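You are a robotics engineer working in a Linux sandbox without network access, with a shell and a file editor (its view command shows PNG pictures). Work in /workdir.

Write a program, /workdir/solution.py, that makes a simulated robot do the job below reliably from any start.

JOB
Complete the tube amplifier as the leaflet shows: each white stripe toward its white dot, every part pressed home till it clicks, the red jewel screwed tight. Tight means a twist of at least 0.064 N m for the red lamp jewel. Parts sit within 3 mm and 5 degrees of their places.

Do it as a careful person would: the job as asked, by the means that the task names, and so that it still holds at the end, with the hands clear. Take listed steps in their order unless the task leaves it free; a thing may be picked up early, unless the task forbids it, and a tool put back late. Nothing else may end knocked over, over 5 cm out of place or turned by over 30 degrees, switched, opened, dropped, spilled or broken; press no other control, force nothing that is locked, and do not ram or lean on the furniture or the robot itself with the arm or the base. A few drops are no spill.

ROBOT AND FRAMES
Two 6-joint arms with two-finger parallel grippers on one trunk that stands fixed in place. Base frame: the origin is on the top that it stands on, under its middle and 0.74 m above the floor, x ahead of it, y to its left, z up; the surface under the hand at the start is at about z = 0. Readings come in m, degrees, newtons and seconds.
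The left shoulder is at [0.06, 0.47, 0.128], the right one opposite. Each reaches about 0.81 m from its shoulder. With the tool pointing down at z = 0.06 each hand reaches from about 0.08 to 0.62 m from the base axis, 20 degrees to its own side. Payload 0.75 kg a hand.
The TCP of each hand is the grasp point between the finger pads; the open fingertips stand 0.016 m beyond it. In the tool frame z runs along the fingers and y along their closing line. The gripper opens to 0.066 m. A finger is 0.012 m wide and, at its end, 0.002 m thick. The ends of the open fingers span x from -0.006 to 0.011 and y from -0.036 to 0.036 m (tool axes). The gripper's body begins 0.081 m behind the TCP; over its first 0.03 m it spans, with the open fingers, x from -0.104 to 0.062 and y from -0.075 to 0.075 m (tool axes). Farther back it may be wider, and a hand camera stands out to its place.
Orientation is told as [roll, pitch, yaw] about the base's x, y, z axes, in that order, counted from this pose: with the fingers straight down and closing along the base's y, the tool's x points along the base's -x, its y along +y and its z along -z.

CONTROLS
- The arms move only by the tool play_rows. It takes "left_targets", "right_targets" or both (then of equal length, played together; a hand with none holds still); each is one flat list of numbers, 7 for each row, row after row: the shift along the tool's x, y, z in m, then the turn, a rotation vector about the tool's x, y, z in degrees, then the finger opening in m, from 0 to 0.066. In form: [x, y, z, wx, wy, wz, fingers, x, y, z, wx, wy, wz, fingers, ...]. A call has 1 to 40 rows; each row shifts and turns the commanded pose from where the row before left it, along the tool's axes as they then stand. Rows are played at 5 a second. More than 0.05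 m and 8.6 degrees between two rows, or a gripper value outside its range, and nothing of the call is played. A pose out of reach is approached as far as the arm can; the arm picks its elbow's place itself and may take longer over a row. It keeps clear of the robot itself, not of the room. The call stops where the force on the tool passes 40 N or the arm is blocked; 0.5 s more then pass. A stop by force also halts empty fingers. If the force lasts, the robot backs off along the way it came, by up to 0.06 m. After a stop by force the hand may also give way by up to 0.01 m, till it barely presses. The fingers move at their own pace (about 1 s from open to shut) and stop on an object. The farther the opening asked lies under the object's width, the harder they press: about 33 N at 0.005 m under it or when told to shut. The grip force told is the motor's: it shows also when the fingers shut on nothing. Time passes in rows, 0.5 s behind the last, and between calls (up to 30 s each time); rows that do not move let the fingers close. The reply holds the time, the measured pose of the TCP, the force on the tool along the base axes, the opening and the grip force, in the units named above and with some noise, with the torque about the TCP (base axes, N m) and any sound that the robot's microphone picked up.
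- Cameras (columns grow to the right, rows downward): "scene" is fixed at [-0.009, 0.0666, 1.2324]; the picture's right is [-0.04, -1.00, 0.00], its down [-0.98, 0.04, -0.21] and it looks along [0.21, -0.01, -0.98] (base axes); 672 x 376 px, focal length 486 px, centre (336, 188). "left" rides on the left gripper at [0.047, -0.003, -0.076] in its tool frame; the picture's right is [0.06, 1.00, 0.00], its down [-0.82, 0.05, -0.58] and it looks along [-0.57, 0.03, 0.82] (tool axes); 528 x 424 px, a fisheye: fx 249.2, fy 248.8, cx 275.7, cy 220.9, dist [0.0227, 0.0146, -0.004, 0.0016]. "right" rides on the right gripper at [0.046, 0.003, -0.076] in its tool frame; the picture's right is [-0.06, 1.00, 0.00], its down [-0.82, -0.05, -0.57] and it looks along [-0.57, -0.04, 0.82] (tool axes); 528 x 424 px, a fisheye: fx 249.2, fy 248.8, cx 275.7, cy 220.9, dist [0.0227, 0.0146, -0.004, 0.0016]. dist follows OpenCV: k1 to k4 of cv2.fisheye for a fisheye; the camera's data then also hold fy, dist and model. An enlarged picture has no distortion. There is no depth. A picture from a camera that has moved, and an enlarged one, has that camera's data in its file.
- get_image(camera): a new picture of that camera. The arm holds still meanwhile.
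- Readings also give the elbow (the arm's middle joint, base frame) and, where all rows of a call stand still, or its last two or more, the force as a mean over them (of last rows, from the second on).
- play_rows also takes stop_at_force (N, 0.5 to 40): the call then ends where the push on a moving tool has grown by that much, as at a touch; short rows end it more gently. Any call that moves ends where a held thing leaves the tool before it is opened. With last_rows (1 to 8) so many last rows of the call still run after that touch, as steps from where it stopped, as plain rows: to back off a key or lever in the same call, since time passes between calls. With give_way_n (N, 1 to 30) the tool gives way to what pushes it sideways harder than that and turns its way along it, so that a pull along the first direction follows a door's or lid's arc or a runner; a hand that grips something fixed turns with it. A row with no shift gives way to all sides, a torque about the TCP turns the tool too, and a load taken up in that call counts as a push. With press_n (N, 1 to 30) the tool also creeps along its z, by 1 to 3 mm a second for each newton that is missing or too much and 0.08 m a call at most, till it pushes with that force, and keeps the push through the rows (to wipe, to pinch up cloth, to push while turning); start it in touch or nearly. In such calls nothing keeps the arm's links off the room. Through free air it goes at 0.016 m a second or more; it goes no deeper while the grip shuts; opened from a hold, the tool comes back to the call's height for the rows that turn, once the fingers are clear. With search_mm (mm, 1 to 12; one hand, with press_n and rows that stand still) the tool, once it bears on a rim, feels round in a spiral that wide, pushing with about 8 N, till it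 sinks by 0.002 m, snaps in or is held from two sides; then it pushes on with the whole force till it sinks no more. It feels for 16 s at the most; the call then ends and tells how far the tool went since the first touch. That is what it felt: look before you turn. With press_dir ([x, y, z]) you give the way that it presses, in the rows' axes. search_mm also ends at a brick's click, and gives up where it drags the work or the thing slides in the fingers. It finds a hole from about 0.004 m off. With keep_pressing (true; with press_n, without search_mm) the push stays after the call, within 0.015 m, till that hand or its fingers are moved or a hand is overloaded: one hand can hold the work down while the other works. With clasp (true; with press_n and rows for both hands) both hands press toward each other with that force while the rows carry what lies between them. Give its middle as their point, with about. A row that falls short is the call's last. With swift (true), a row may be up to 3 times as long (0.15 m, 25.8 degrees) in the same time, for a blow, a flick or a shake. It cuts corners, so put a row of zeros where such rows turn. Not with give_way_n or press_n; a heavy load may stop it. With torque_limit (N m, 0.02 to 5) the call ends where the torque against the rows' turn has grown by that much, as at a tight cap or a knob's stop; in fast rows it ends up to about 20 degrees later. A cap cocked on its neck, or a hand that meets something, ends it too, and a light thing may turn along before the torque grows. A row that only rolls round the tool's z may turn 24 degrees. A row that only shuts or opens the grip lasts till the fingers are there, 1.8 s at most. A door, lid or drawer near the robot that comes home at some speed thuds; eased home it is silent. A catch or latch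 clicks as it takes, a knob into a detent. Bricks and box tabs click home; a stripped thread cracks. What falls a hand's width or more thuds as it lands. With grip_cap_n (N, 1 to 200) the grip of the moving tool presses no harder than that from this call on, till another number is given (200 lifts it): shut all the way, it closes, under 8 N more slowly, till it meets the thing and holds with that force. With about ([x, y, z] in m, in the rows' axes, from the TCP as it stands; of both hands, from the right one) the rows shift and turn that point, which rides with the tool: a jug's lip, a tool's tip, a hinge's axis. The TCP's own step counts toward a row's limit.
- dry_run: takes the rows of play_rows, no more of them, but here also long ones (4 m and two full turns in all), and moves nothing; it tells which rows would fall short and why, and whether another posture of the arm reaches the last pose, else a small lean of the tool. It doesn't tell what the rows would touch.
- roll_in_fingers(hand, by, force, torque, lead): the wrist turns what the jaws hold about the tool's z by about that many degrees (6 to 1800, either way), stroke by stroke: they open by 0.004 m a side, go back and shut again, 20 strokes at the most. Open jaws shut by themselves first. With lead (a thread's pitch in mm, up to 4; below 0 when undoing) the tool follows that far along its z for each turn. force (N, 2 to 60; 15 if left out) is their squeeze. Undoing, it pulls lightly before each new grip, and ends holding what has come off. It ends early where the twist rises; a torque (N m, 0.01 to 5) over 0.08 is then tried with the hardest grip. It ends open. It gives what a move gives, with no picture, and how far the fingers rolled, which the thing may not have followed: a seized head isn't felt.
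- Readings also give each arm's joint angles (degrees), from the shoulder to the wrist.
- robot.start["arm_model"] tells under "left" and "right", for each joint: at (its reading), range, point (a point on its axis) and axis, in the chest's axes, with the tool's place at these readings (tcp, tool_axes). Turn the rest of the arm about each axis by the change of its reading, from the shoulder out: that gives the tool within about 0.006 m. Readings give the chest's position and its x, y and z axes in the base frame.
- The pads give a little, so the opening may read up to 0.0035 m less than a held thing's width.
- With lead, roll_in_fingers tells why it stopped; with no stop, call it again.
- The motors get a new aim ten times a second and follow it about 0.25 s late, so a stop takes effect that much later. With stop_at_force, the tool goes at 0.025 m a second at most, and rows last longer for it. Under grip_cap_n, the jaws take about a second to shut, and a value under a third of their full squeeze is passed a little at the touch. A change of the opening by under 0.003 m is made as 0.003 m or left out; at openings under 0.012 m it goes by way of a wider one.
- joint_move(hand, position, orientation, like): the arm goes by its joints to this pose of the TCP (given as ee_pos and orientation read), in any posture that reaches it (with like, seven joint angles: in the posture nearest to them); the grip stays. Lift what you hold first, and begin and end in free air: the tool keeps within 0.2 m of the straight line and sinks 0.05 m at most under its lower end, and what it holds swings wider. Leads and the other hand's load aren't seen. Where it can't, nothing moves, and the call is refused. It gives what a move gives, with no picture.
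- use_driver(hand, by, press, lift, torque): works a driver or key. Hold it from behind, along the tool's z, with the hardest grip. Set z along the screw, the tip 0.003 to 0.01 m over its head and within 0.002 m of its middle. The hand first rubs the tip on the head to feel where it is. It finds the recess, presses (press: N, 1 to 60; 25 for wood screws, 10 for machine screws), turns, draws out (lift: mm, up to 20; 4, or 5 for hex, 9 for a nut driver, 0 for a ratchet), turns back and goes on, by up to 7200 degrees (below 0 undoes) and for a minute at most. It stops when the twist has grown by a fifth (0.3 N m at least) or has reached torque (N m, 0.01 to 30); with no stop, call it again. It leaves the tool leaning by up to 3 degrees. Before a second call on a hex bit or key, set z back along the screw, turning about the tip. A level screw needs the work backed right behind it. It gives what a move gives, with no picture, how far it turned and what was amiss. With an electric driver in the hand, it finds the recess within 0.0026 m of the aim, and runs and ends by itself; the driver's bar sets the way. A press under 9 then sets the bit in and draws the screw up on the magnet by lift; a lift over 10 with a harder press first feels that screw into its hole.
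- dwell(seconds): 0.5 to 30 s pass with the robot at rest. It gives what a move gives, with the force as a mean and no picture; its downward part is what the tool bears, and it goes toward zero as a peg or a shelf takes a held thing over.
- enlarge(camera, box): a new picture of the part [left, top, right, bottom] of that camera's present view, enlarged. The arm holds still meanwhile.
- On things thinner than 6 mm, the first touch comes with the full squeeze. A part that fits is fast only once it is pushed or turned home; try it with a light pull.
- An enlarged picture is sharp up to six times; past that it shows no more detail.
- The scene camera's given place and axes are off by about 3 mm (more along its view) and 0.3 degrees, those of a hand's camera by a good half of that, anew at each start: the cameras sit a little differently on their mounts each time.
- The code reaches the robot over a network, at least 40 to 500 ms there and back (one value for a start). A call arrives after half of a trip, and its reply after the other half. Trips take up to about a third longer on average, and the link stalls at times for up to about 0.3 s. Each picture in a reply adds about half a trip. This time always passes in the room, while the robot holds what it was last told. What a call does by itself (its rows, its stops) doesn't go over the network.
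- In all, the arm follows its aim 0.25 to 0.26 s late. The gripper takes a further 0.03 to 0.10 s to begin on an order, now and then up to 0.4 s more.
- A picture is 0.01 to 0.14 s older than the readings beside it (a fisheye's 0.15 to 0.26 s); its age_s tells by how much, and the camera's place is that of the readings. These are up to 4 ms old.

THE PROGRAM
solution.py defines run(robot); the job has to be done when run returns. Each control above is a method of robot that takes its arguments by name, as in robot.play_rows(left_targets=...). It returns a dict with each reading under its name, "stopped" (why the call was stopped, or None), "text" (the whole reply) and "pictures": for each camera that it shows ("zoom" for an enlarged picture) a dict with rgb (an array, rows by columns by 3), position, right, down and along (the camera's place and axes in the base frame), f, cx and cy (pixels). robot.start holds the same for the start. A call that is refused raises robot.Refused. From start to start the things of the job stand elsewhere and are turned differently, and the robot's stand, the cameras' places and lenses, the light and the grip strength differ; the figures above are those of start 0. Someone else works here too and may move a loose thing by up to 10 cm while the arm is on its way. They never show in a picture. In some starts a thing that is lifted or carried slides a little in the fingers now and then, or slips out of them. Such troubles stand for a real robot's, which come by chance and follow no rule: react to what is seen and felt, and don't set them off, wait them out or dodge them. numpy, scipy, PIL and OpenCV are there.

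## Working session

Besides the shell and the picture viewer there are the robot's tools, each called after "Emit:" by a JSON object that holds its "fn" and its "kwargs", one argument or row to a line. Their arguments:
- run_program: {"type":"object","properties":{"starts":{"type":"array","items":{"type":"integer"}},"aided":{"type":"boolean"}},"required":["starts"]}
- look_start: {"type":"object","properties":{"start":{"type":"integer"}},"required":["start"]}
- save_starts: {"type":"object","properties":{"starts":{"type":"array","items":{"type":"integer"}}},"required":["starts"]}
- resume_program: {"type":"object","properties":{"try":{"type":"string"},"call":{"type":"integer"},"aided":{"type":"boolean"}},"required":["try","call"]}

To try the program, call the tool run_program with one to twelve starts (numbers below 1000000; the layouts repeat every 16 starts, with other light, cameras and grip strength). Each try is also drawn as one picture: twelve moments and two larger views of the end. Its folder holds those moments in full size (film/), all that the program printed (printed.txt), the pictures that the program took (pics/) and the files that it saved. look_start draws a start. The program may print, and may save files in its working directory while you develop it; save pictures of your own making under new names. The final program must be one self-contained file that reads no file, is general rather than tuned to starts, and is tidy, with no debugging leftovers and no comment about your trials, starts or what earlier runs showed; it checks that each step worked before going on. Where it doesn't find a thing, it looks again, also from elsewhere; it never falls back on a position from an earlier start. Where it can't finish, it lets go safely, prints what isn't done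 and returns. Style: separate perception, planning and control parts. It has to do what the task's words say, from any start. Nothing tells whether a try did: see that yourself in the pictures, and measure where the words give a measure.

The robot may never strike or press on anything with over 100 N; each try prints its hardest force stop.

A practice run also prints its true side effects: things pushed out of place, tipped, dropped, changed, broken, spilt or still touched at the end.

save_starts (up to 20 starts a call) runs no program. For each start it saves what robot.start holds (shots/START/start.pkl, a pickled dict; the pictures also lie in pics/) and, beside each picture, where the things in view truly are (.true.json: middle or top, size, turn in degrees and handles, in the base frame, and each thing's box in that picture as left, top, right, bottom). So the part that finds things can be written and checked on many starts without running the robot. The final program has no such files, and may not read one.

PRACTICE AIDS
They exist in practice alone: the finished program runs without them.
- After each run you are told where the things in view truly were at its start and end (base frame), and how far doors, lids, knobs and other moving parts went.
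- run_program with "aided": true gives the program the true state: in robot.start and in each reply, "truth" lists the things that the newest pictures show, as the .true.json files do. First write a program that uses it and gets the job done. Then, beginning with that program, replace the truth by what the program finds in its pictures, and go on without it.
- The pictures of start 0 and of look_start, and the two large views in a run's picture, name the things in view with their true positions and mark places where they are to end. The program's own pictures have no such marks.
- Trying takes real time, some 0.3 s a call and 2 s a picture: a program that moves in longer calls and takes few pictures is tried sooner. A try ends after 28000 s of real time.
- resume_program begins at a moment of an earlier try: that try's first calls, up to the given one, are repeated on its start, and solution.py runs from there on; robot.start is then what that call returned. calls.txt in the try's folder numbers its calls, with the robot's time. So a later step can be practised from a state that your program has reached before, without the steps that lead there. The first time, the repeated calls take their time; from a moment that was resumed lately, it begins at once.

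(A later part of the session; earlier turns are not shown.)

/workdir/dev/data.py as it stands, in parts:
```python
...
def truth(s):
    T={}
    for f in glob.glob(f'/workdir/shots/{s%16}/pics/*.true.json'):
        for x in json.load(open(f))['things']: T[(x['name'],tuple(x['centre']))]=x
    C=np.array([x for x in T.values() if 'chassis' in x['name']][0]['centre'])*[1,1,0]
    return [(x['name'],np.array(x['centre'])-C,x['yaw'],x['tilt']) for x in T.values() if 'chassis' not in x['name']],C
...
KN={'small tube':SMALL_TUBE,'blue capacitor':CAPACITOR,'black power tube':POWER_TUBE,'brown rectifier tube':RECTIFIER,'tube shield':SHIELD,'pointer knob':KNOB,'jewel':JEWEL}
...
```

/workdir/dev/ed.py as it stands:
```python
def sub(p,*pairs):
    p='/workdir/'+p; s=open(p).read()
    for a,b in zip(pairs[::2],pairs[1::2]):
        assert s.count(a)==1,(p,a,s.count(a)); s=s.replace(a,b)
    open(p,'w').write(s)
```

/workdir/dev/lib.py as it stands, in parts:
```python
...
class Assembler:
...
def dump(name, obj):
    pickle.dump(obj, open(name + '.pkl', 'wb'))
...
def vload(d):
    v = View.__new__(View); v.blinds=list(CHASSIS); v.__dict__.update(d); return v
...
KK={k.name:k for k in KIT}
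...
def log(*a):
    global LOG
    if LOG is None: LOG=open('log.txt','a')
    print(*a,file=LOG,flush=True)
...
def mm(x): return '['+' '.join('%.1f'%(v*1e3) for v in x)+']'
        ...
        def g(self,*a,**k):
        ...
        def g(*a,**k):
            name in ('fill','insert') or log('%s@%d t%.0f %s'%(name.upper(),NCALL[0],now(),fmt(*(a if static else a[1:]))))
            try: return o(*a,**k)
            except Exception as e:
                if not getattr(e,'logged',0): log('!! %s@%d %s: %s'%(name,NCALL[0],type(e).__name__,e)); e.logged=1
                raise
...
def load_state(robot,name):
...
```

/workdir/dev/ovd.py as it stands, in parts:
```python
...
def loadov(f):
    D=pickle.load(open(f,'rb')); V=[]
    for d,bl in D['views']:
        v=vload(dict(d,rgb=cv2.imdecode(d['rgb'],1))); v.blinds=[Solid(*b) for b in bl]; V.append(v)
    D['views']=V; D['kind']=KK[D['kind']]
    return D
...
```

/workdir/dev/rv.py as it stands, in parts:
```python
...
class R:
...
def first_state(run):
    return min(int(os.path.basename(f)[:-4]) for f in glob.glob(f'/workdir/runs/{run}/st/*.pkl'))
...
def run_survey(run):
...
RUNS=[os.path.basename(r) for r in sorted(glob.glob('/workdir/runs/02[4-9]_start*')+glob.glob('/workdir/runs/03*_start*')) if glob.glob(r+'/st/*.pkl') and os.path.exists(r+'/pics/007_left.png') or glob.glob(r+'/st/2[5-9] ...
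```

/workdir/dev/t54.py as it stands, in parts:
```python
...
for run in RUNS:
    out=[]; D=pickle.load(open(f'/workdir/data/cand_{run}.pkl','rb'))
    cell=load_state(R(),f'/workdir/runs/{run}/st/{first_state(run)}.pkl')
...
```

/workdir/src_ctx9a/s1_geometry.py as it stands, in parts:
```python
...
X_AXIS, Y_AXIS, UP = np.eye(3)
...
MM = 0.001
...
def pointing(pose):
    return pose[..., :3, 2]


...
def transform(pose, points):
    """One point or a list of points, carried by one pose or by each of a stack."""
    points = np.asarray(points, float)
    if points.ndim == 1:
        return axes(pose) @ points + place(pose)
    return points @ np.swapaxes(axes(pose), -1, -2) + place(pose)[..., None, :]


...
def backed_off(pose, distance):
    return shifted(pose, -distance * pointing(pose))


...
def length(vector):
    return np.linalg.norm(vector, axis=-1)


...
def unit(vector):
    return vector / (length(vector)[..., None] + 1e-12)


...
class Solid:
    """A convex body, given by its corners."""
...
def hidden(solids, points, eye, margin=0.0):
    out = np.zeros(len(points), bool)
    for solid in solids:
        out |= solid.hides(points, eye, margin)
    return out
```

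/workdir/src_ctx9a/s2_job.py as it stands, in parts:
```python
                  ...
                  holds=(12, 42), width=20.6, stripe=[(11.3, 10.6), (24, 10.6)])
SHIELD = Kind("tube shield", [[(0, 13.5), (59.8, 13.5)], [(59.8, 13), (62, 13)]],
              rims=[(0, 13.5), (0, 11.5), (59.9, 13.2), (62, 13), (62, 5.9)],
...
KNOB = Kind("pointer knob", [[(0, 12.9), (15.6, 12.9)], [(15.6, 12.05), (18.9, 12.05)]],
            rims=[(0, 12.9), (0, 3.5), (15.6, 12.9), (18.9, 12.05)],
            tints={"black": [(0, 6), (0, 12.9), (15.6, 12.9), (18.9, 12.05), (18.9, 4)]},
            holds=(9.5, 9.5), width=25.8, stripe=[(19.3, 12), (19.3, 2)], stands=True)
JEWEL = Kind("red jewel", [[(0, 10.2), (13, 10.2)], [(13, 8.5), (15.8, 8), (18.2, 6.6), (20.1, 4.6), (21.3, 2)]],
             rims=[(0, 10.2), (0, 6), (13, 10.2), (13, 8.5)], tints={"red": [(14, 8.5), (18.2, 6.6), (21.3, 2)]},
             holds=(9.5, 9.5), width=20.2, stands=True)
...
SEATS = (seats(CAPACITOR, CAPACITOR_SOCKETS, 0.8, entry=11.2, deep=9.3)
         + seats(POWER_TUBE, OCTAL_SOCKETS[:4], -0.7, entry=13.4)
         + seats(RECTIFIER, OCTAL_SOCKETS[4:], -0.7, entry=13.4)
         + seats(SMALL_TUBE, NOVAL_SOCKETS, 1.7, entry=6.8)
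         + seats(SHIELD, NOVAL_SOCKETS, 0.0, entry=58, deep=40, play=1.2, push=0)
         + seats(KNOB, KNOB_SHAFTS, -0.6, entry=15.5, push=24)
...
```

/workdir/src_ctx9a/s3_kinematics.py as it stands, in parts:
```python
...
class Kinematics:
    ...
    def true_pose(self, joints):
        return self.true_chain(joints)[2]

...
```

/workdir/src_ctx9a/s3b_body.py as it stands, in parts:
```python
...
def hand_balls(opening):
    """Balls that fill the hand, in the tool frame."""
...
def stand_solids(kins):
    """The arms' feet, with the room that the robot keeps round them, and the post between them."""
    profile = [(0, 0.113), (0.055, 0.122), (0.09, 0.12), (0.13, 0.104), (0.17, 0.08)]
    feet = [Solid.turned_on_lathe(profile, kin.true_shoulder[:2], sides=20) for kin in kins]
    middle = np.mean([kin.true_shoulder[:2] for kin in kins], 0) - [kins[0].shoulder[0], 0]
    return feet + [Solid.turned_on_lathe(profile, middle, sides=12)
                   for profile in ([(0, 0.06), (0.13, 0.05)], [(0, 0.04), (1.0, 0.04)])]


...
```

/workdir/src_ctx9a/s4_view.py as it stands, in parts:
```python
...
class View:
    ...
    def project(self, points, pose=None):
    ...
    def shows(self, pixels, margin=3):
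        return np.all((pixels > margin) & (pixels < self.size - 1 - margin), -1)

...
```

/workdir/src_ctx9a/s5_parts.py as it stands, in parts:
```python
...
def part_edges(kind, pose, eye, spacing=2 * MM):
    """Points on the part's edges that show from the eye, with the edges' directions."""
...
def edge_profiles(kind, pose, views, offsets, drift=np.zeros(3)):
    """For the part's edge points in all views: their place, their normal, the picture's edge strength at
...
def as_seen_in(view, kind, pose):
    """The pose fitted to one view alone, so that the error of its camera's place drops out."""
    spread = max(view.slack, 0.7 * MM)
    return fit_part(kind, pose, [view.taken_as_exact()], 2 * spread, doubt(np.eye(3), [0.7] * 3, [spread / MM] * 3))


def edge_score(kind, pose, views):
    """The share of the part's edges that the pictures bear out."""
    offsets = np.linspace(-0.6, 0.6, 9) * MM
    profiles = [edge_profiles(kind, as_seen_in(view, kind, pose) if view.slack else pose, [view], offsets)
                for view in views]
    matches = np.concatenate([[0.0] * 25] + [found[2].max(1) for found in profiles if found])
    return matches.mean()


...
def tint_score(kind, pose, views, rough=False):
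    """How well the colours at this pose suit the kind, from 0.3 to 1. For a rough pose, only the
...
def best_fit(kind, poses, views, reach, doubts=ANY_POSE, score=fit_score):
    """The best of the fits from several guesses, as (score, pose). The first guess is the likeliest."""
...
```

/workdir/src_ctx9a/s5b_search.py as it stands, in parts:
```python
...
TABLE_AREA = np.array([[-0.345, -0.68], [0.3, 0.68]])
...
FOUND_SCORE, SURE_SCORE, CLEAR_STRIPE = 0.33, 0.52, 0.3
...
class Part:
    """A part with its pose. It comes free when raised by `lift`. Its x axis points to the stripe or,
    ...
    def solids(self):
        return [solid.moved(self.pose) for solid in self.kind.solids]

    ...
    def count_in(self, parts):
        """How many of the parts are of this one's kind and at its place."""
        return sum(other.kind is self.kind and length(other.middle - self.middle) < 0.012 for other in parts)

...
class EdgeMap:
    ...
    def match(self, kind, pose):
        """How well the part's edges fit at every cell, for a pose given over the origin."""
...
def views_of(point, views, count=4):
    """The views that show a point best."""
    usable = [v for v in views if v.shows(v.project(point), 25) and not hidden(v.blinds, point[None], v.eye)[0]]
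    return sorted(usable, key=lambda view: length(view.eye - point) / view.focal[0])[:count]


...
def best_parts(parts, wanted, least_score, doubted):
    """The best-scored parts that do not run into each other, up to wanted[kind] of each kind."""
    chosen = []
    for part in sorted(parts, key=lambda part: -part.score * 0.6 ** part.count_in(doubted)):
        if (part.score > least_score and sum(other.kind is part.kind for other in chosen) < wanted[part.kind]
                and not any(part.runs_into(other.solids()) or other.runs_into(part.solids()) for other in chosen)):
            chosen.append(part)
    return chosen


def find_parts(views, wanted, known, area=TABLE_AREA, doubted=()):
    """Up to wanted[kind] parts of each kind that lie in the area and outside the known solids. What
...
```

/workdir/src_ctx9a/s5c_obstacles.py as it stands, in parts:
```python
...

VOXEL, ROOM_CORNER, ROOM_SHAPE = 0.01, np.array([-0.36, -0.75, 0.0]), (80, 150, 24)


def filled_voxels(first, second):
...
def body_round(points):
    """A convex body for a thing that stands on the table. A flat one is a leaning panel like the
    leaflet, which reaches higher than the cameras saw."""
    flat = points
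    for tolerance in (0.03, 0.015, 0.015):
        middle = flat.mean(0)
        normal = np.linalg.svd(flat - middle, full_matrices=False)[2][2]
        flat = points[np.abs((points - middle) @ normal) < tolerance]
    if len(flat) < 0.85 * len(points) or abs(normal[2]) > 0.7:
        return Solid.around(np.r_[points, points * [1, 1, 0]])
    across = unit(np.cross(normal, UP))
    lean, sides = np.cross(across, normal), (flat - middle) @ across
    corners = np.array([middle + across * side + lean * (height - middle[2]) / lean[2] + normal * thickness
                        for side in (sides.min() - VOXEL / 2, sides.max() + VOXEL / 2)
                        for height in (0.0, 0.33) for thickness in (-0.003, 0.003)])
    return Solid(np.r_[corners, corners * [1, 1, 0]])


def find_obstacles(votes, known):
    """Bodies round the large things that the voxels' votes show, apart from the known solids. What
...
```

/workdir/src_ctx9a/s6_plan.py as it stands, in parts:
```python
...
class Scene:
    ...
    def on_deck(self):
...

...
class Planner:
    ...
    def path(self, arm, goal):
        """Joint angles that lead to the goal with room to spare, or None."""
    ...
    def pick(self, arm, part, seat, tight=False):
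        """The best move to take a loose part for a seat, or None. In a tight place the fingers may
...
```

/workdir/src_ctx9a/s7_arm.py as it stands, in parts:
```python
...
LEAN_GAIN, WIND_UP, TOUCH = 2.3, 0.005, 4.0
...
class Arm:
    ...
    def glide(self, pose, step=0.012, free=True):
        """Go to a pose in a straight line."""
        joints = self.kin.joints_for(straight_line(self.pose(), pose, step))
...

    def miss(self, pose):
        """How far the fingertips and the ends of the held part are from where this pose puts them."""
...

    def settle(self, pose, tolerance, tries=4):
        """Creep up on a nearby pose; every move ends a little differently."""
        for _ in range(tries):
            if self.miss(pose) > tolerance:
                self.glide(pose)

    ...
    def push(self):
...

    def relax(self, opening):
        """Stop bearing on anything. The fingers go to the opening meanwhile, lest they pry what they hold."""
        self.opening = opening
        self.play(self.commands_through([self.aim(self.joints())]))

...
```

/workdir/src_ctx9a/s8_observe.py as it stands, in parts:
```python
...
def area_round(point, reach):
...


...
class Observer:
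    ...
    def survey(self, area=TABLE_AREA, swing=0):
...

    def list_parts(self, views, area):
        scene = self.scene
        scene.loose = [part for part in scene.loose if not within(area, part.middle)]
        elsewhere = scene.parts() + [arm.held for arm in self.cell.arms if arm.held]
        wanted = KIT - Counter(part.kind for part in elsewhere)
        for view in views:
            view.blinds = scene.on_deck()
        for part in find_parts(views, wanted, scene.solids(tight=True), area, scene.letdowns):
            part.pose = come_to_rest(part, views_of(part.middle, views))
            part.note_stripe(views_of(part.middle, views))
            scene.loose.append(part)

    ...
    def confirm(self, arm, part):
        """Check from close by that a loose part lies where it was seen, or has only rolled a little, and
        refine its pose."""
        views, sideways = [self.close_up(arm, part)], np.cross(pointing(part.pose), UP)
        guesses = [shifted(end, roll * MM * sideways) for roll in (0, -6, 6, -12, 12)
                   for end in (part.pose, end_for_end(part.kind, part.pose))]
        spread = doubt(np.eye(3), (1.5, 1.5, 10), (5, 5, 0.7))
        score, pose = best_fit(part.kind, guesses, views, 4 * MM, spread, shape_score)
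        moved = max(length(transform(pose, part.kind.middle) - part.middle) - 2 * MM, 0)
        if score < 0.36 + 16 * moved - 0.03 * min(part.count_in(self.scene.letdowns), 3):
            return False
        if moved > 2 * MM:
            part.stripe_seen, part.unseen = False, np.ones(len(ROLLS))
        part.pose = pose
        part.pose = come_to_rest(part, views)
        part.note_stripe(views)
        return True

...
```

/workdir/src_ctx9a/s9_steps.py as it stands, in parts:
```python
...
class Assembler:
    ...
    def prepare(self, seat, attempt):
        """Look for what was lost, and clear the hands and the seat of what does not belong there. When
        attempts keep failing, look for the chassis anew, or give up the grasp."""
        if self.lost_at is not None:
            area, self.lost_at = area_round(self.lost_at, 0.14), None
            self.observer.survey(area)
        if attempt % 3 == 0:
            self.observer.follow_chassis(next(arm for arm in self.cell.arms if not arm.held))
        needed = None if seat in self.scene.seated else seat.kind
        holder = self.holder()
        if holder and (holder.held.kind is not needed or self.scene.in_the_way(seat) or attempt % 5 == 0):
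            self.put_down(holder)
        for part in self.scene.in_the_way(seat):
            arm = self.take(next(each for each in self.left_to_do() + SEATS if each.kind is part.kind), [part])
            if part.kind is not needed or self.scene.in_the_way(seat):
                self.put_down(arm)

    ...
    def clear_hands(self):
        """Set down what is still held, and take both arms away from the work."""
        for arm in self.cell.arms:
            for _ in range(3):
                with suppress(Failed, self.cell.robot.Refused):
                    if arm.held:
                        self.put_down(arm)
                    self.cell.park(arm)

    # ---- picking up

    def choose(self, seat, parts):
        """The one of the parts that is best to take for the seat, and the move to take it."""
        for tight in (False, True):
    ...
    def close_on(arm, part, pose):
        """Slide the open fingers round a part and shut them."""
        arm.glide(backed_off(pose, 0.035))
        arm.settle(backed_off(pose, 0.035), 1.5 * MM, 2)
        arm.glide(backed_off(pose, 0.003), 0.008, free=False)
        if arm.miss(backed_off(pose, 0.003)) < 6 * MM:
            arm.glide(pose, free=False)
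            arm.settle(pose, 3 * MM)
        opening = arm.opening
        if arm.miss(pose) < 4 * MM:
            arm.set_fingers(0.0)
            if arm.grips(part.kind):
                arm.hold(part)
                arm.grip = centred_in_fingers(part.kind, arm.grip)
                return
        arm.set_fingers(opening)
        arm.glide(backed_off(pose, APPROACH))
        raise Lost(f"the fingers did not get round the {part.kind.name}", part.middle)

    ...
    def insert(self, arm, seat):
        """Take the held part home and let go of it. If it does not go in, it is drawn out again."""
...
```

```bash
cd /workdir/dev; cat > t56.py <<'E'
from rv import *
rows=[]
for run in RUNS:
    D=pickle.load(open(f'/workdir/data/cand_{run}.pkl','rb')); cell,Z,F=run_survey(run)
    for v in Z: v.blinds=cell.scene.on_deck()
    T=truth(int(run.split('start')[1]))[0]
    for name,pose,score,got in D['parts']:
        k=KK[name]; p=Part(k,pose); vs=views_of(p.middle,Z)
        true=any(KN.get(t[0]) is k and length(t[1]-p.middle)<0.014 for t in T) or (got and k in (KNOB,JEWEL) and score>.5)
        offsets = np.linspace(-0.6, 0.6, 9) * MM
        pr=edge_profiles(k,pose,vs,offsets); pts,nrm,st=pr[:3]; m=st.max(1)
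        # direction of the edge: rims vs outline
        dirs=np.concatenate([ (lambda P,Dd:Dd[v.shows(v.project(P))&~hidden(v.blinds,P,v.eye,.5*MM)])(*part_edges(k,pose,v.eye)) for v in vs])
        along=np.abs(dirs@pointing(pose))>0.7
        rows.append((name,true,round(score,2),round(m[along].mean() if along.any() else 0,2),round(m[~along].mean(),2),round(along.mean(),2),round(tint_score(k,pose,vs),2),abs(pose[2,2])>.7,len(vs),run[9:],mm(p.middle)))
pickle.dump(rows,open('/tmp/rows.pkl','wb'))
for name in KK:
    for true in (True,False):
        r=sorted([x for x in rows if x[0]==name and x[1]==true],key=lambda x:x[2] if true else -x[2])
        print(name,true,len(r))
        for x in r[:(14 if name=='tube shield' else 4)]: print('    ',*x[2:])
E
python3 t56.py
```

```text
blue capacitor True 38
     0.69 0.64 0.75 0.35 1.0 False 4 137 [-193.3 289.6 16.3]
     0.7 0.7 0.73 0.35 1.0 False 4 140 [-168.5 156.8 21.3]
     0.72 0.71 0.76 0.35 1.0 False 4 124 [-168.9 156.7 21.3]
     0.72 0.65 0.79 0.35 1.0 False 4 132 [112.2 324.5 23.8]
blue capacitor False 0
black power tube True 76
     0.56 0.59 0.57 0.51 1.0 False 4 137 [166.0 339.8 15.7]
     0.59 0.6 0.62 0.5 1.0 False 4 129 [176.7 12.7 14.0]
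     0.59 0 0.61 0.0 1.0 True 4 132 [-11.4 246.2 56.3]
     0.59 0.53 0.69 0.48 1.0 False 4 139 [160.8 124.7 12.4]
black power tube False 2
     0.37 0 0.39 0.0 1.0 True 2 139 [-101.4 397.2 63.3]
     0.32 0.34 0.38 0.52 1.0 False 2 136 [27.3 72.3 77.0]
brown rectifier True 19
     0.56 0.61 0.55 0.55 1.0 False 4 137 [-72.5 364.7 26.2]
     0.61 0.62 0.65 0.58 1.0 False 4 130 [-54.1 366.9 26.0]
     0.61 0.61 0.66 0.52 1.0 False 4 132 [170.0 163.1 16.2]
     0.64 0 0.67 0.0 1.0 True 3 136 [-13.7 378.9 63.3]
brown rectifier False 0
small tube True 56
     0.38 0.35 0.45 0.47 1.0 False 4 119 [58.8 -343.5 20.5]
     0.52 0.56 0.55 0.49 1.0 False 4 129 [-192.1 -130.3 10.0]
     0.55 0.54 0.62 0.51 1.0 False 4 137 [81.7 -312.1 19.6]
     0.55 0.44 0.72 0.48 1.0 False 4 144 [-173.8 56.1 8.9]
small tube False 13
     0.62 0.65 0.69 0.46 1.0 False 3 119 [150.6 -148.8 10.8]
     0.37 0.82 0.02 0.5 0.93 False 4 138 [138.8 -403.0 5.0]
     0.36 0.64 0.1 0.52 1.0 False 4 122 [-161.9 169.1 10.0]
     0.35 0.82 0.01 0.5 0.91 False 4 122 [138.5 -398.3 5.6]
tube shield True 57
     0.5 0 0.74 0.0 0.71 True 4 139 [-48.5 -313.4 41.6]
     0.54 0 0.7 0.0 0.81 True 4 136 [-46.6 -314.3 40.3]
     0.55 0 0.75 0.0 0.72 True 4 137 [-46.3 -314.9 41.2]
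     0.56 0 0.83 0.0 0.7 True 4 140 [-47.0 -314.0 41.4]
     0.57 0 0.83 0.0 0.72 True 4 130 [-46.5 -314.5 41.3]
     0.58 0 0.81 0.0 0.75 True 4 138 [-46.8 -314.0 40.5]
     0.59 0 0.8 0.0 0.77 True 4 122 [-46.7 -314.3 40.2]
     0.59 0 0.83 0.0 0.74 True 4 144 [-46.9 -314.4 41.7]
     0.61 0.71 0.57 0.49 1.0 False 4 119 [59.3 -391.8 21.7]
     0.61 0.7 0.6 0.46 1.0 False 4 130 [-166.6 7.3 17.5]
     0.62 0.66 0.63 0.51 1.0 False 4 139 [-77.1 -361.8 23.0]
     0.63 0 0.86 0.0 0.77 True 4 118 [-46.8 -314.4 40.9]
     0.64 0 0.8 0.0 0.83 True 4 119 [-46.4 -313.8 40.8]
     0.64 0.79 0.57 0.5 1.0 False 4 142 [12.9 -400.2 21.6]
tube shield False 58
     0.59 0.99 0.07 0.61 1.0 False 4 131 [140.9 -226.2 16.2]
     0.58 0.83 0.41 0.56 1.0 False 2 137 [193.0 -539.8 13.8]
     0.57 0.99 0.13 0.55 1.0 False 4 119 [141.0 -204.2 12.8]
     0.5 1.01 0.08 0.48 1.0 False 4 119 [140.9 -250.3 13.2]
     0.49 0.93 0.09 0.5 1.0 False 4 119 [140.8 -299.6 13.6]
     0.48 0.84 0.31 0.37 1.0 False 4 124 [141.3 -210.3 9.9]
     0.48 0.95 0.09 0.47 1.0 False 4 140 [140.9 -267.9 12.0]
     0.47 0.92 0.02 0.53 1.0 False 4 124 [142.1 -336.3 11.0]
     0.47 0.96 0.08 0.48 1.0 False 3 124 [140.3 -257.5 14.4]
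     0.46 0.91 0.0 0.53 1.0 False 4 140 [141.1 -331.9 12.4]
     0.45 0.93 0.05 0.49 1.0 False 4 131 [141.8 -385.0 7.0]
     0.45 0.86 0.25 0.35 1.0 False 4 142 [144.3 -218.0 3.1]
     0.44 0.92 0.04 0.49 1.0 False 4 124 [142.0 -384.4 11.6]
     0.44 0.92 0.03 0.48 1.0 False 4 140 [141.0 -390.3 12.7]
pointer knob True 57
     0.62 0.74 0.59 0.06 1.0 True 4 130 [-129.9 -410.0 19.5]
     0.64 0 0.61 0.0 1.0 True 4 137 [-126.3 -342.3 20.0]
     0.68 0 0.65 0.0 1.0 True 4 140 [21.6 -409.8 19.5]
     0.69 0 0.66 0.0 1.0 True 4 130 [53.4 -308.1 18.8]
pointer knob False 55
     0.49 -0.09 0.87 0.32 1.0 False 3 133 [117.1 -89.3 13.4]
     0.49 -0.09 0.84 0.32 1.0 False 4 141 [116.2 -60.8 19.8]
     0.48 -0.03 0.78 0.31 1.0 False 4 118 [117.2 -33.5 13.6]
     0.48 -0.06 0.82 0.32 1.0 False 4 138 [116.5 -0.4 18.7]
red jewel True 19
     0.51 0.72 0.52 0.24 1.0 False 4 112 [143.6 -228.1 10.7]
     0.51 0.76 0.46 0.24 1.0 False 4 144 [143.4 -228.7 10.5]
     0.53 0 0.58 0.0 1.0 True 4 137 [181.4 -35.1 11.6]
     0.55 0 0.59 0.0 1.0 True 4 136 [-104.1 -473.7 8.3]
red jewel False 0
```

```bash
cd /workdir/dev; cat ovd.py | head -30; cat > t57.py <<'E'
from rv import *
from ovd import loadov
import random
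def groups(kind,pose,views):
    offsets = np.linspace(-0.6, 0.6, 9) * MM
    pr=[edge_profiles(kind, as_seen_in(v, kind, pose) if v.slack else pose, [v], offsets) for v in views]
    pr=[p for p in pr if p]
    if not pr: return 0,0,0
    n=np.concatenate([p[1] for p in pr]); m=np.concatenate([p[2].max(1) for p in pr]); ends=np.abs(n@pointing(pose))>0.5
    return m.sum()/(len(m)+25),min(m[g].mean() for g in (ends,~ends) if g.mean()>0.2),ends.mean()
if sys.argv[1]=='ov':
    fs=sorted(glob.glob('/workdir/runs/026*/ov/*.pkl')+glob.glob('/workdir/runs/025*/ov/*.pkl')); random.seed(0); random.shuffle(fs); out=[]
    for f in fs[:1200]:
        D=loadov(f[:-4]) if 0 else pickle.load(open(f,'rb'))
        vs=[]
        for d,b in D['views']:
            v=vload(dict(d,rgb=cv2.imdecode(d['rgb'],1))); v.blinds=[Solid(*s) for s in b]; vs.append(v)
        a,w,e=groups(KK[D['kind']],D['after'],vs); out.append((round(a-w,2),round(a,2),round(e,2),D['kind'],D['name'],f[14:]))
    for x in sorted(out,reverse=True)[:22]: print(*x)
else:
    out=[]
    for run in RUNS:
        D=pickle.load(open(f'/workdir/data/cand_{run}.pkl','rb')); cell,Z,F=run_survey(run)
        for v in Z: v.blinds=cell.scene.on_deck()
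        T=truth(int(run.split('start')[1]))[0]
        for name,pose,score,got in D['parts']:
            k=KK[name]; p=Part(k,pose); vs=views_of(p.middle,Z)
            true=any(KN.get(t[0]) is k and length(t[1]-p.middle)<0.014 for t in T) or (got and k in (KNOB,JEWEL) and score>.5)
            a,w,e=groups(k,pose,vs); out.append((true,round(a-w,2),round(score*min(1,(w+0.15)/a),2),round(score,2),name,run[9:],mm(p.middle)))
    print('true, largest drop'); [print(*x) for x in sorted([x for x in out if x[0]],key=lambda x:-x[1])[:8]]
    print('false, best left'); [print(*x) for x in sorted([x for x in out if not x[0]],key=lambda x:-x[2])[:14]]
E
(timeout 560 python3 t57.py ov > /tmp/a.txt 2>&1 & timeout 560 python3 t57.py sv > /tmp/b.txt 2>&1; wait); cat /tmp/a.txt /tmp/b.txt
```

```text
from data import *
def loadov(f):
    D=pickle.load(open(f,'rb')); V=[]
    for d,bl in D['views']:
        v=vload(dict(d,rgb=cv2.imdecode(d['rgb'],1))); v.blinds=[Solid(*b) for b in bl]; V.append(v)
    D['views']=V; D['kind']=KK[D['kind']]
    return D
def strength_overlay(v,k,pose,n=450,text=''):
    c=transform(pose,k.middle); half=max(k.height*0.62,2*k.radius*0.9)
    A=axes_from(c-v.eye,v.pose[:3,0]); im=centred(v,c,half,n)
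    im=(255*(im/255.)**0.6).astype(np.uint8)
    pr=edge_profiles(k,pose,[v],np.linspace(-0.6,0.6,9)*MM)
    if pr is not None:
        l=(pr[0]-v.eye)@A; uv=(l[:,:2]/l[:,2:]*length(c-v.eye)+half)/2/half*n-.5
        for u,s in zip(uv,pr[2].max(1)):
            col=(0,255,0) if s>.5 else (255,255,0) if s>.2 else (255,0,0)
            cv2.circle(im,(int(u[0]*16),int(u[1]*16)),12,col,-1,cv2.LINE_AA,4)
    cv2.putText(im,text,(8,n-6),0,0.5,(0,255,255),1,cv2.LINE_AA)
    return im
def save(ims,cols,f='/workdir/pics/a.png'):
    ims=ims+[np.zeros_like(ims[0])]*(-len(ims)%cols)
    cv2.imwrite(f,np.vstack([np.hstack(ims[i:i+cols]) for i in range(0,len(ims),cols)])[...,::-1])
0.25 0.4 0.55 tube shield confirm 026_start137/ov/1566.pkl
0.13 0.72 0.21 black power tube measure_held 026_start142/ov/0492.pkl
0.11 0.73 0.23 black power tube measure_held 026_start133/ov/0758.pkl
0.09 0.72 0.21 black power tube measure_held 025_start129/ov/0537.pkl
0.08 0.76 0.21 black power tube measure_held 025_start136/ov/0507.pkl
0.08 0.75 0.22 black power tube measure_held 026_start144/ov/0614.pkl
0.08 0.74 0.24 black power tube measure_held 025_start140/ov/0599.pkl
0.08 0.72 0.29 black power tube measure_held 025_start140/ov/0604.pkl
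0.08 0.64 0.32 pointer knob measure_at_rest 025_start140/ov/1213.pkl
0.08 0.3 0.49 tube shield confirm 026_start137/ov/1461.pkl
0.08 0.26 0.5 tube shield confirm 026_start137/ov/1523.pkl
0.07 0.81 0.22 tube shield measure_at_rest 026_start133/ov/1293.pkl
0.07 0.74 0.27 black power tube measure_held 026_start144/ov/0521.pkl
0.07 0.72 0.23 black power tube measure_held 026_start137/ov/0844.pkl
0.07 0.64 0.29 pointer knob measure_at_rest 025_start131/ov/1385.pkl
0.06 0.79 0.21 black power tube measure_held 026_start144/ov/0688.pkl
0.06 0.77 0.21 black power tube measure_held 025_start140/ov/0589.pkl
0.06 0.76 0.29 black power tube measure_held 026_start143/ov/0666.pkl
0.06 0.75 0.63 blue capacitor confirm 026_start143/ov/0346.pkl
0.06 0.75 0.29 black power tube measure_held 026_start142/ov/0487.pkl
0.06 0.75 0.25 black power tube measure_held 025_start138/ov/0616.pkl
0.06 0.75 0.22 black power tube measure_held 025_start138/ov/0536.pkl
true, largest drop
True 0.21 0.66 0.71 tube shield 133 [-224.3 -56.1 13.3]
True 0.14 0.7 0.7 tube shield 124 [91.3 -234.9 21.3]
True 0.13 0.67 0.67 tube shield 137 [-138.0 -207.8 22.0]
True 0.12 0.66 0.66 tube shield 133 [107.7 -387.7 21.2]
True 0.11 0.69 0.69 tube shield 130 [121.0 -386.6 22.2]
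True 0.11 0.71 0.71 black power tube 131 [54.0 395.6 25.0]
True 0.11 0.62 0.62 small tube 144 [43.0 -392.8 19.9]
True 0.11 0.55 0.55 small tube 144 [-173.8 56.1 8.9]
false, best left
False -0.01 0.62 0.62 small tube 119 [150.6 -148.8 10.8]
False 0.2 0.53 0.58 tube shield 137 [193.0 -539.8 13.8]
False 0.18 0.43 0.46 pointer knob 129 [117.3 168.5 14.0]
False 0.17 0.41 0.44 pointer knob 144 [117.6 168.4 13.3]
False 0.13 0.4 0.4 pointer knob 119 [117.2 168.5 13.1]
False -0.02 0.4 0.4 tube shield 142 [-108.8 252.3 38.6]
False 0.2 0.4 0.45 pointer knob 143 [117.1 168.9 14.9]
False 0.23 0.38 0.46 pointer knob 141 [117.4 168.0 13.1]
False -0.02 0.37 0.37 black power tube 139 [-101.4 397.2 63.3]
False 0.19 0.36 0.4 pointer knob 112 [117.3 168.8 13.6]
False -0.02 0.36 0.36 tube shield 140 [-109.1 253.1 40.9]
False 0.13 0.36 0.36 tube shield 143 [141.0 236.2 9.7]
False 0.0 0.35 0.35 tube shield 137 [-137.9 390.1 18.2]
False -0.02 0.35 0.35 tube shield 139 [-109.2 252.4 38.3]
```

```bash
cd /workdir/dev; cat > t58.py <<'E'
from rv import *
out=[]
for run in RUNS:
    cell=load_state(R(),f'/workdir/runs/{run}/st/{first_state(run)}.pkl'); L=open(f'/workdir/runs/{run}/log.txt').read().split('\n')
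    for i,l in enumerate(L):
        m=re.match(r'CLOSE_ON@(\d+) t\d+ (\w+) tilt \d+ at \[(.*?)\] q\[(.*?)\]',l)
        if not m: continue
        arm=cell.arms[m[2]=='right']; kin=arm.kin; q=np.array(m[4].split(),float); pose=kin.true_pose(q); pose[:3,3]=np.array(m[3].split(),float)*1e-3
        gap=float(re.search(r'gap ([\d.]+)/',L[i+1])[1])*1e-3; B=hand_balls(round(gap,3)); P=transform(pose,B[:,:3]); r=length((P-kin.true_shoulder)[:,:2])-B[:,3]
        hi=(P[:,2]>0.11)&(P[:,2]<0.17); lo=P[:,2]<0.09
        cut=any('robot\'s body' in x for x in L[i:i+6])
        out.append((round(r[hi].min()*1e3) if hi.any() else 999,round(r[lo].min()*1e3) if lo.any() else 999,run,m[1],m[2],m[3],q,cut,round(P[hi][np.argmin(r[hi]),2]*1e3) if hi.any() else 0,round(P[lo][np.argmin(r[lo]),2]*1e3) if lo.any() else 0))
for k in (0,1):
    for x in sorted(out,key=lambda x:x[k])[:7]: print(*x)
    print()
E
python3 t58.py; grep -h "robot's body" ../runs/01*/log.txt ../runs/02[0-3]*/log.txt 2>/dev/null | cut -c1-60 | head
```

```text
100 126 024_start119 691 left -134.6 343.4 34.6 [ -16.  -13.  147.   12.   64. -118.] False 139 82
102 119 026_start139 864 left -145.1 499.2 24.0 [-40.  -8. 147.  15.  63.  61.] True 132 89
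103 122 025_start130 885 right -154.5 -439.3 21.6 [ 19.  -7. 146.   3.  63. -80.] False 131 15
103 126 026_start144 349 left -136.3 290.4 33.3 [ 30. -13. 147. -10.  62. -65.] False 138 82
104 123 026_start139 413 left -179.8 336.6 26.0 [  41.  -10.  147.    2.   62. -138.] False 149 89
104 120 026_start139 834 left -144.6 499.4 23.2 [-40.  -7. 147.  15.  63.  60.] True 131 88
105 161 026_start133 952 right -106.1 -482.6 22.8 [  -7.   -8.  145.   14.   58. -160.] False 144 78

102 119 026_start139 864 left -145.1 499.2 24.0 [-40.  -8. 147.  15.  63.  61.] True 132 89
115 120 025_start131 1322 right -142.1 -404.5 27.3 [  9.  -7. 145.  -8.  65. -14.] False 122 17
104 120 026_start139 834 left -144.6 499.4 23.2 [-40.  -7. 147.  15.  63.  60.] True 131 88
118 121 025_start140 1218 right -256.9 -357.8 17.0 [ 93.  -6. 147. -13.  61. -14.] False 112 7
116 121 026_start137 750 left -171.4 334.8 25.4 [ 38.  -6. 144.   7.  64.  46.] False 134 20
103 122 025_start130 885 right -154.5 -439.3 21.6 [ 19.  -7. 146.   3.  63. -80.] False 131 15
117 122 026_start137 1086 right -186.1 -402.7 20.9 [  11.    7.  143.   25.   75. -153.] False 110 14

    #9 t14.8 r play3 p[-254.4 -361.3 58.5] F[0.7, 1.0, 2.8] 
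    #12 t17.4 r play5 p[-254.5 -361.0 57.7] F[1.1, 1.9, 4.4]
    #9 t14.9 r play3 p[-255.1 -361.2 58.9] F[0.3, 1.2, 2.9] 
    #12 t17.4 r play5 p[-255.2 -361.4 58.6] F[0.4, 2.1, 3.4]
    #45 t64.8 r play4 p[-254.5 -361.6 50.0] F[0.6, -0.7, 1.2
    #78 t112.4 r play4 p[-255.7 -360.2 49.1] F[-0.7, -0.4, 1
    #111 t160.2 r play4 p[-254.7 -362.4 50.2] F[0.2, -0.3, 2
0.02 0 -150 n 36 mine 19 right hand would fall short: row 26
0.02 0 -120 n 36 mine 25 right hand would fall short: row 24
0.02 0 -90 n 36 mine 26 right hand would fall short: row 23,
```

```bash
cd /workdir; cat > /tmp/e1.py <<'E'
import sys; sys.path.insert(0,'dev')
from ed import sub
sub('src/s3b_body.py','profile = [(0, 0.113), (0.055, 0.122), (0.09, 0.12), (0.13, 0.104), (0.17, 0.08)]','profile = [(0, 0.113), (0.055, 0.125), (0.095, 0.124), (0.17, 0.078)]')
sub('src/s5_parts.py','''    """The share of the part's edges that the pictures bear out."""''','''    """The share of the part's edges that the pictures bear out. Its sides or its ends alone will not do."""''',
'''    matches = np.concatenate([[0.0] * 25] + [found[2].max(1) for found in profiles if found])
    return matches.mean()
''','''    if not any(profiles):
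        return 0.0
    normals, strength = [np.concatenate(x) for x in zip(*filter(None, profiles))][1:3]
    matches, at_ends = strength.max(1), np.abs(normals @ pointing(pose)) > 0.5
    weakest = min(matches[group].mean() for group in (at_ends, ~at_ends) if group.mean() > 0.2)
    return min(matches.sum() / (len(matches) + 25), weakest + 0.15)
''')
sub('src/s5c_obstacles.py','''VOXEL, ROOM_CORNER, ROOM_SHAPE = 0.01, np.array([-0.36, -0.75, 0.0]), (80, 150, 24)
''','''VOXEL, ROOM_CORNER, ROOM_SHAPE = 0.01, np.array([-0.36, -0.75, 0.0]), (80, 150, 24)
LEAFLET_WIDTH, LEAFLET_HEIGHT = 0.44, 0.33
''','''A flat one is a leaning panel like the
    leaflet, which reaches higher than the cameras saw."""''','''A tall and flat one is the leaning leaflet,
    which reaches higher and farther out than the cameras saw."""''',
'''    if len(flat) < 0.85 * len(points) or abs(normal[2]) > 0.7:''','''    if points[:, 2].max() < LEAFLET_HEIGHT / 2 or len(flat) < 0.7 * len(points) or abs(normal[2]) > 0.7:''',
'''    across = unit(np.cross(normal, UP))
    lean, sides = np.cross(across, normal), (flat - middle) @ across
''','''    across = unit(np.cross(normal, UP))
    across *= np.sign(across @ middle)
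    lean, sides = np.cross(across, normal), (flat - middle) @ across
''','''for side in (sides.min() - VOXEL / 2, sides.max() + VOXEL / 2)
                        for height in (0.0, 0.33) for''','''for side in (sides.min() - VOXEL / 2, max(sides.max(), sides.min() + LEAFLET_WIDTH) + VOXEL / 2)
                        for height in (0.0, LEAFLET_HEIGHT) for''')
sub('src/s5b_search.py','0.6 ** part.count_in(doubted)','0.7 ** part.count_in(doubted)')
sub('src/s8_observe.py','''        for part in find_parts(views, wanted, scene.solids(tight=True), area, scene.letdowns):''','''        doubted = [part for part in scene.letdowns if part.score < SURE_SCORE]
        for part in find_parts(views, wanted, scene.solids(tight=True), area, doubted):''',
'''        score, pose = best_fit(part.kind, guesses, views, 4 * MM, spread, shape_score)
        moved = max(length(transform(pose, part.kind.middle) - part.middle) - 2 * MM, 0)
        if score < 0.36 + 16 * moved - 0.03 * min(part.count_in(self.scene.letdowns), 3):''','''        score, pose = best_fit(part.kind, guesses, views, 4 * MM, spread, shape_score)
        moved = max(length(transform(pose, part.kind.middle) - part.middle) - 2 * MM, 0)
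        part.score = score - 16 * moved
        if part.score < 0.36 - 0.03 * min(part.count_in(self.scene.letdowns), 3):''')
sub('src/s9_steps.py','''        """Look for what was lost, and clear the hands and the seat of what does not belong there. When
        attempts keep failing, look for the chassis anew, or give up the grasp."""
        if self.lost_at is not None:
            area, self.lost_at = area_round(self.lost_at, 0.14), None
            self.observer.survey(area)
''','''        """Look for what was lost, and clear the hands and the seat of what does not belong there. When
        attempts keep failing, look all over the table, look for the chassis anew, or give up the grasp."""
        if self.lost_at is not None:
            area, self.lost_at = area_round(self.lost_at, 0.14), None
            self.observer.survey(area if attempt % 2 == 0 else TABLE_AREA)
''','''        if arm.miss(backed_off(pose, 0.003)) < 6 * MM:
            arm.glide(pose, free=False)
            arm.settle(pose, 3 * MM)
        opening = arm.opening
        if arm.miss(pose) < 4 * MM:
''','''        for _ in range(3):
            if arm.miss(pose) < 9 * MM and arm.push() < 2 * TOUCH:
                arm.glide(pose, free=False)
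                if arm.miss(pose) < 3 * MM:
                    break
        opening = arm.opening
        if arm.push() > 2 * TOUCH:
            arm.relax(opening)
        if arm.miss(pose) < 5 * MM:
''')
E
python3 /tmp/e1.py; python3 dev/build.py dev/h5.py; python3 - <<'E'
import re,glob,numpy as np
# how close_on's last steps went in runs 025/026
rows=[]
for f in sorted(glob.glob('/workdir/runs/02[56]*/log.txt')):
    L=open(f).read().split('\n')
    for i,l in enumerate(L):
        m=re.match(r'CLOSE_ON@(\d+) t\d+ (\w+) tilt \d+ at \[(.*?)\]',l)
        if not m: continue
        tgt=np.array(m[3].split(),float); seq=[]
        for x in L[i+1:i+14]:
            k=re.match(r'    #\d+ t\S+ \w \w+ p\[(.*?)\] F\[(.*?)\] .* gap ([\d.]+)/(\d+)',x)
            if not k: break
            p=np.array(k[1].split(),float); seq.append((round(float(np.linalg.norm(p-tgt)),1),float(k[2].split(',')[2]),int(k[4])))
            if int(k[4])>5: break
        rows.append((max([s[1] for s in seq if s[0]<9] or [0]),f[14:26],m[1],seq))
print(len(rows),np.percentile([r[0] for r in rows],[50,90,97]))
for r in sorted(rows,reverse=True)[:25]: print(r[1],r[2],' '.join('%.1f/%.0f%s'%(s[0],s[1],'G' if s[2]>5 else '') for s in r[3]))
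print('most steps')
for r in sorted(rows,key=lambda r:-len(r[3]))[:10]: print(r[1],r[2],' '.join('%.1f/%.0f%s'%(s[0],s[1],'G' if s[2]>5 else '') for s in r[3]))
E
```

```text
475 [2.1 5.5 6.9]
026_start139 698 34.5/2 5.1/12 4.8/20 4.7/22 4.8/23 4.5/25 4.6/27 57.1/-3
026_start139 742 35.1/2 2.8/7 2.6/18 2.9/-1G
026_start142 1286 34.2/2 2.2/2 0.7/12 0.8/14G
026_start142 1227 34.2/2 1.7/2 0.5/6 7.7/10G
026_start142 736 34.0/2 1.7/2 1.1/2 6.3/10G
025_start130 885 33.9/1 3.0/1 1.3/9 0.4/4G
026_start137 875 34.8/2 36.2/-1 2.9/1 0.7/1 0.9/9G
026_start133 454 35.0/2 1.8/2 1.7/1 1.8/8G
025_start140 561 35.8/3 3.6/3 1.3/1 2.6/8G
025_start130 416 34.1/2 2.7/1 0.8/1 1.3/7G
025_start130 1396 36.3/-0 34.0/0 33.9/-2 5.4/2 2.8/1 1.9/7G
025_start140 1218 34.1/1 2.0/2 1.7/5 2.1/7G
026_start142 792 35.2/2 34.6/0 3.6/2 1.6/1 1.4/7G
026_start144 1282 38.2/1 36.4/-1 35.1/-0 4.4/2 1.1/1 1.9/7G
026_start143 1340 33.9/2 35.9/-2 1.6/2 2.0/5 2.1/7G
025_start136 333 36.1/2 34.9/-0 34.7/-2 3.3/2 1.6/1 1.6/7G
025_start130 273 35.7/2 34.2/-0 6.1/1 1.7/2 1.3/7G
025_start129 354 34.4/2 36.3/-1 34.2/0 1.8/2 1.2/2 1.6/7G
026_start133 1013 34.4/2 2.5/3 1.1/5 1.0/7G
025_start131 1407 35.1/2 33.0/-1 34.5/-3 6.8/1 2.3/1 2.1/7G
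026_start143 831 33.9/2 35.5/-1 35.6/1 2.5/2 1.9/1 3.0/6G
025_start131 760 32.9/1 36.0/-3 33.1/-0 3.0/2 2.3/1 2.4/6G
026_start137 273 34.4/1 34.7/-0 3.1/1 0.6/2 1.0/6G
025_start140 1160 33.7/2 35.1/-0 35.3/-1 1.7/3 1.8/2 2.9/6G
026_start141 1284 32.9/2 36.3/-3 33.3/1 2.0/2 1.6/2 2.5/6G
most steps
025_start130 1037 33.7/0 36.5/-2 33.6/-1 4.2/-0 3.0/1 3.0/-3 2.3/-1 2.5/0G
026_start139 533 36.5/0 35.4/-0 35.2/-1 0.9/-1 2.9/-1 3.5/-1 2.3/-0 3.1/-0G
026_start139 698 34.5/2 5.1/12 4.8/20 4.7/22 4.8/23 4.5/25 4.6/27 57.1/-3
025_start131 633 36.9/1 35.2/1 36.2/-2 5.0/-0 4.4/1 2.7/-3 2.8/0G
025_start132 656 34.6/2 34.2/-1 36.5/-2 5.2/1 3.0/1 1.6/0 1.1/1G
025_start132 727 34.1/-0 33.8/-1 34.5/-1 4.0/-2 3.0/-0 0.8/-1 0.9/-0G
025_start138 654 35.0/2 35.2/-3 34.4/2 3.4/2 3.3/1 1.9/-3 2.0/0G
025_start138 1416 37.0/2 35.6/-0 5.1/2 4.1/-0 4.1/0 4.1/0 56.1/-2
025_start140 325 33.5/-0 34.3/0 34.4/-1 6.3/1 2.9/2 1.3/0 1.3/3G
026_start137 681 34.4/1 36.3/-2 35.2/1 5.3/2 3.0/1 1.6/-2 1.0/0G
```

```bash
cd /workdir; cat > /tmp/e2.py <<'E'
import sys; sys.path.insert(0,'dev')
from ed import sub
sub('src/s9_steps.py','''        for _ in range(3):
            if arm.miss(pose) < 9 * MM and arm.push() < 2 * TOUCH:
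                arm.glide(pose, free=False)
                if arm.miss(pose) < 3 * MM:
                    break
        opening = arm.opening
        if arm.push() > 2 * TOUCH:
            arm.relax(opening)
        if arm.miss(pose) < 5 * MM:
''','''        if arm.miss(backed_off(pose, 0.003)) < 6 * MM and not arm.bears():
            arm.glide(pose, free=False)
            arm.settle(pose, 3 * MM)
        opening = arm.opening
        if arm.bears():
            arm.relax(opening)
        if arm.miss(pose) < 4.5 * MM:
''')
sub('src/s7_arm.py','''            if self.miss(pose) > tolerance:
''','''            if self.miss(pose) > tolerance and not self.bears():
''','''    def relax(self, opening):''','''    def bears(self):
        return self.push() > 2 * TOUCH

    def relax(self, opening):''')
E
python3 /tmp/e2.py; python3 dev/build.py dev/h5.py; cd dev; cat > t59.py <<'E'
from rv import *
for run in RUNS:
    D=pickle.load(open(f'/workdir/data/cand_{run}.pkl','rb'))
    cell=load_state(R(),f'/workdir/runs/{run}/st/{first_state(run)}.pkl'); sc=cell.scene
    sc.obstacles=find_obstacles(D['votes'].astype(int),sc.fixed)
    out=[]
    for p in sc.loose:
        seat=next(s for s in SEATS if s.kind is p.kind)
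        if not any(cell.planner.pick(a,p,seat) for a in cell.arms):
            ms=[cell.planner.pick(a,p,seat,True) for a in cell.arms]
            out.append('%s %s %s'%(p.kind.name,mm(p.middle),['%.1f'%m.cost if m else None for m in ms]))
    print(run[4:],[mm(o.low[:2])+mm(o.high[:2]) for o in sc.obstacles if o.high[2]>.3],out,flush=True)
E
timeout 570 python3 t59.py
```

```text
start112 ['[162.0 -601.3][362.6 -149.2]'] ["red jewel [144.8 -228.3 9.9] [None, '8.1']"]
start118 ['[149.9 -642.3][353.3 -178.7]'] []
start119 ['[146.9 -600.9][355.6 -138.0]'] ["small tube [150.7 -149.0 10.0] ['8.5', '11.1']"]
start122 ['[138.9 -641.1][348.1 -177.2]'] ['pointer knob [116.5 -27.2 16.6] [None, None]']
start124 ['[149.2 -610.0][350.9 -150.0]'] ['pointer knob [117.0 -1.7 14.7] [None, None]']
start129 ['[153.9 -590.6][362.5 -139.7]'] ["black power tube [57.3 390.4 24.7] ['8.8', None]"]
start130 ['[158.4 -592.0][368.3 -134.8]'] ["small tube [-157.8 -452.1 10.0] [None, '5.1']"]
start131 ['[148.2 -600.1][357.5 -139.7]'] []
start132 ['[170.7 -630.3][370.1 -177.6]'] []
start136 ['[164.8 -611.1][365.6 -149.5]'] []
start138 ['[139.1 -631.3][345.6 -177.2]'] []
start140 ['[147.9 -610.5][348.2 -159.7]'] []
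start133 ['[168.0 -610.1][368.3 -149.7]'] []
start137 ['[158.5 -611.0][372.0 -154.2]'] ["black power tube [-171.6 335.2 20.8] ['9.6', None]", 'tube shield [193.2 -538.8 13.2] [None, None]']
start139 ['[146.5 -635.3][364.9 -167.5]'] []
start141 ['[150.7 -610.8][351.0 -149.5]'] []
start142 ['[152.4 -601.5][363.2 -144.9]'] ['black power tube [-218.1 289.0 15.7] [None, None]']
start143 ['[152.2 -564.4][374.5 -102.4]'] []
start144 ['[160.5 -600.8][366.8 -149.2]'] ["red jewel [142.5 -228.4 10.3] [None, '8.3']"]
```

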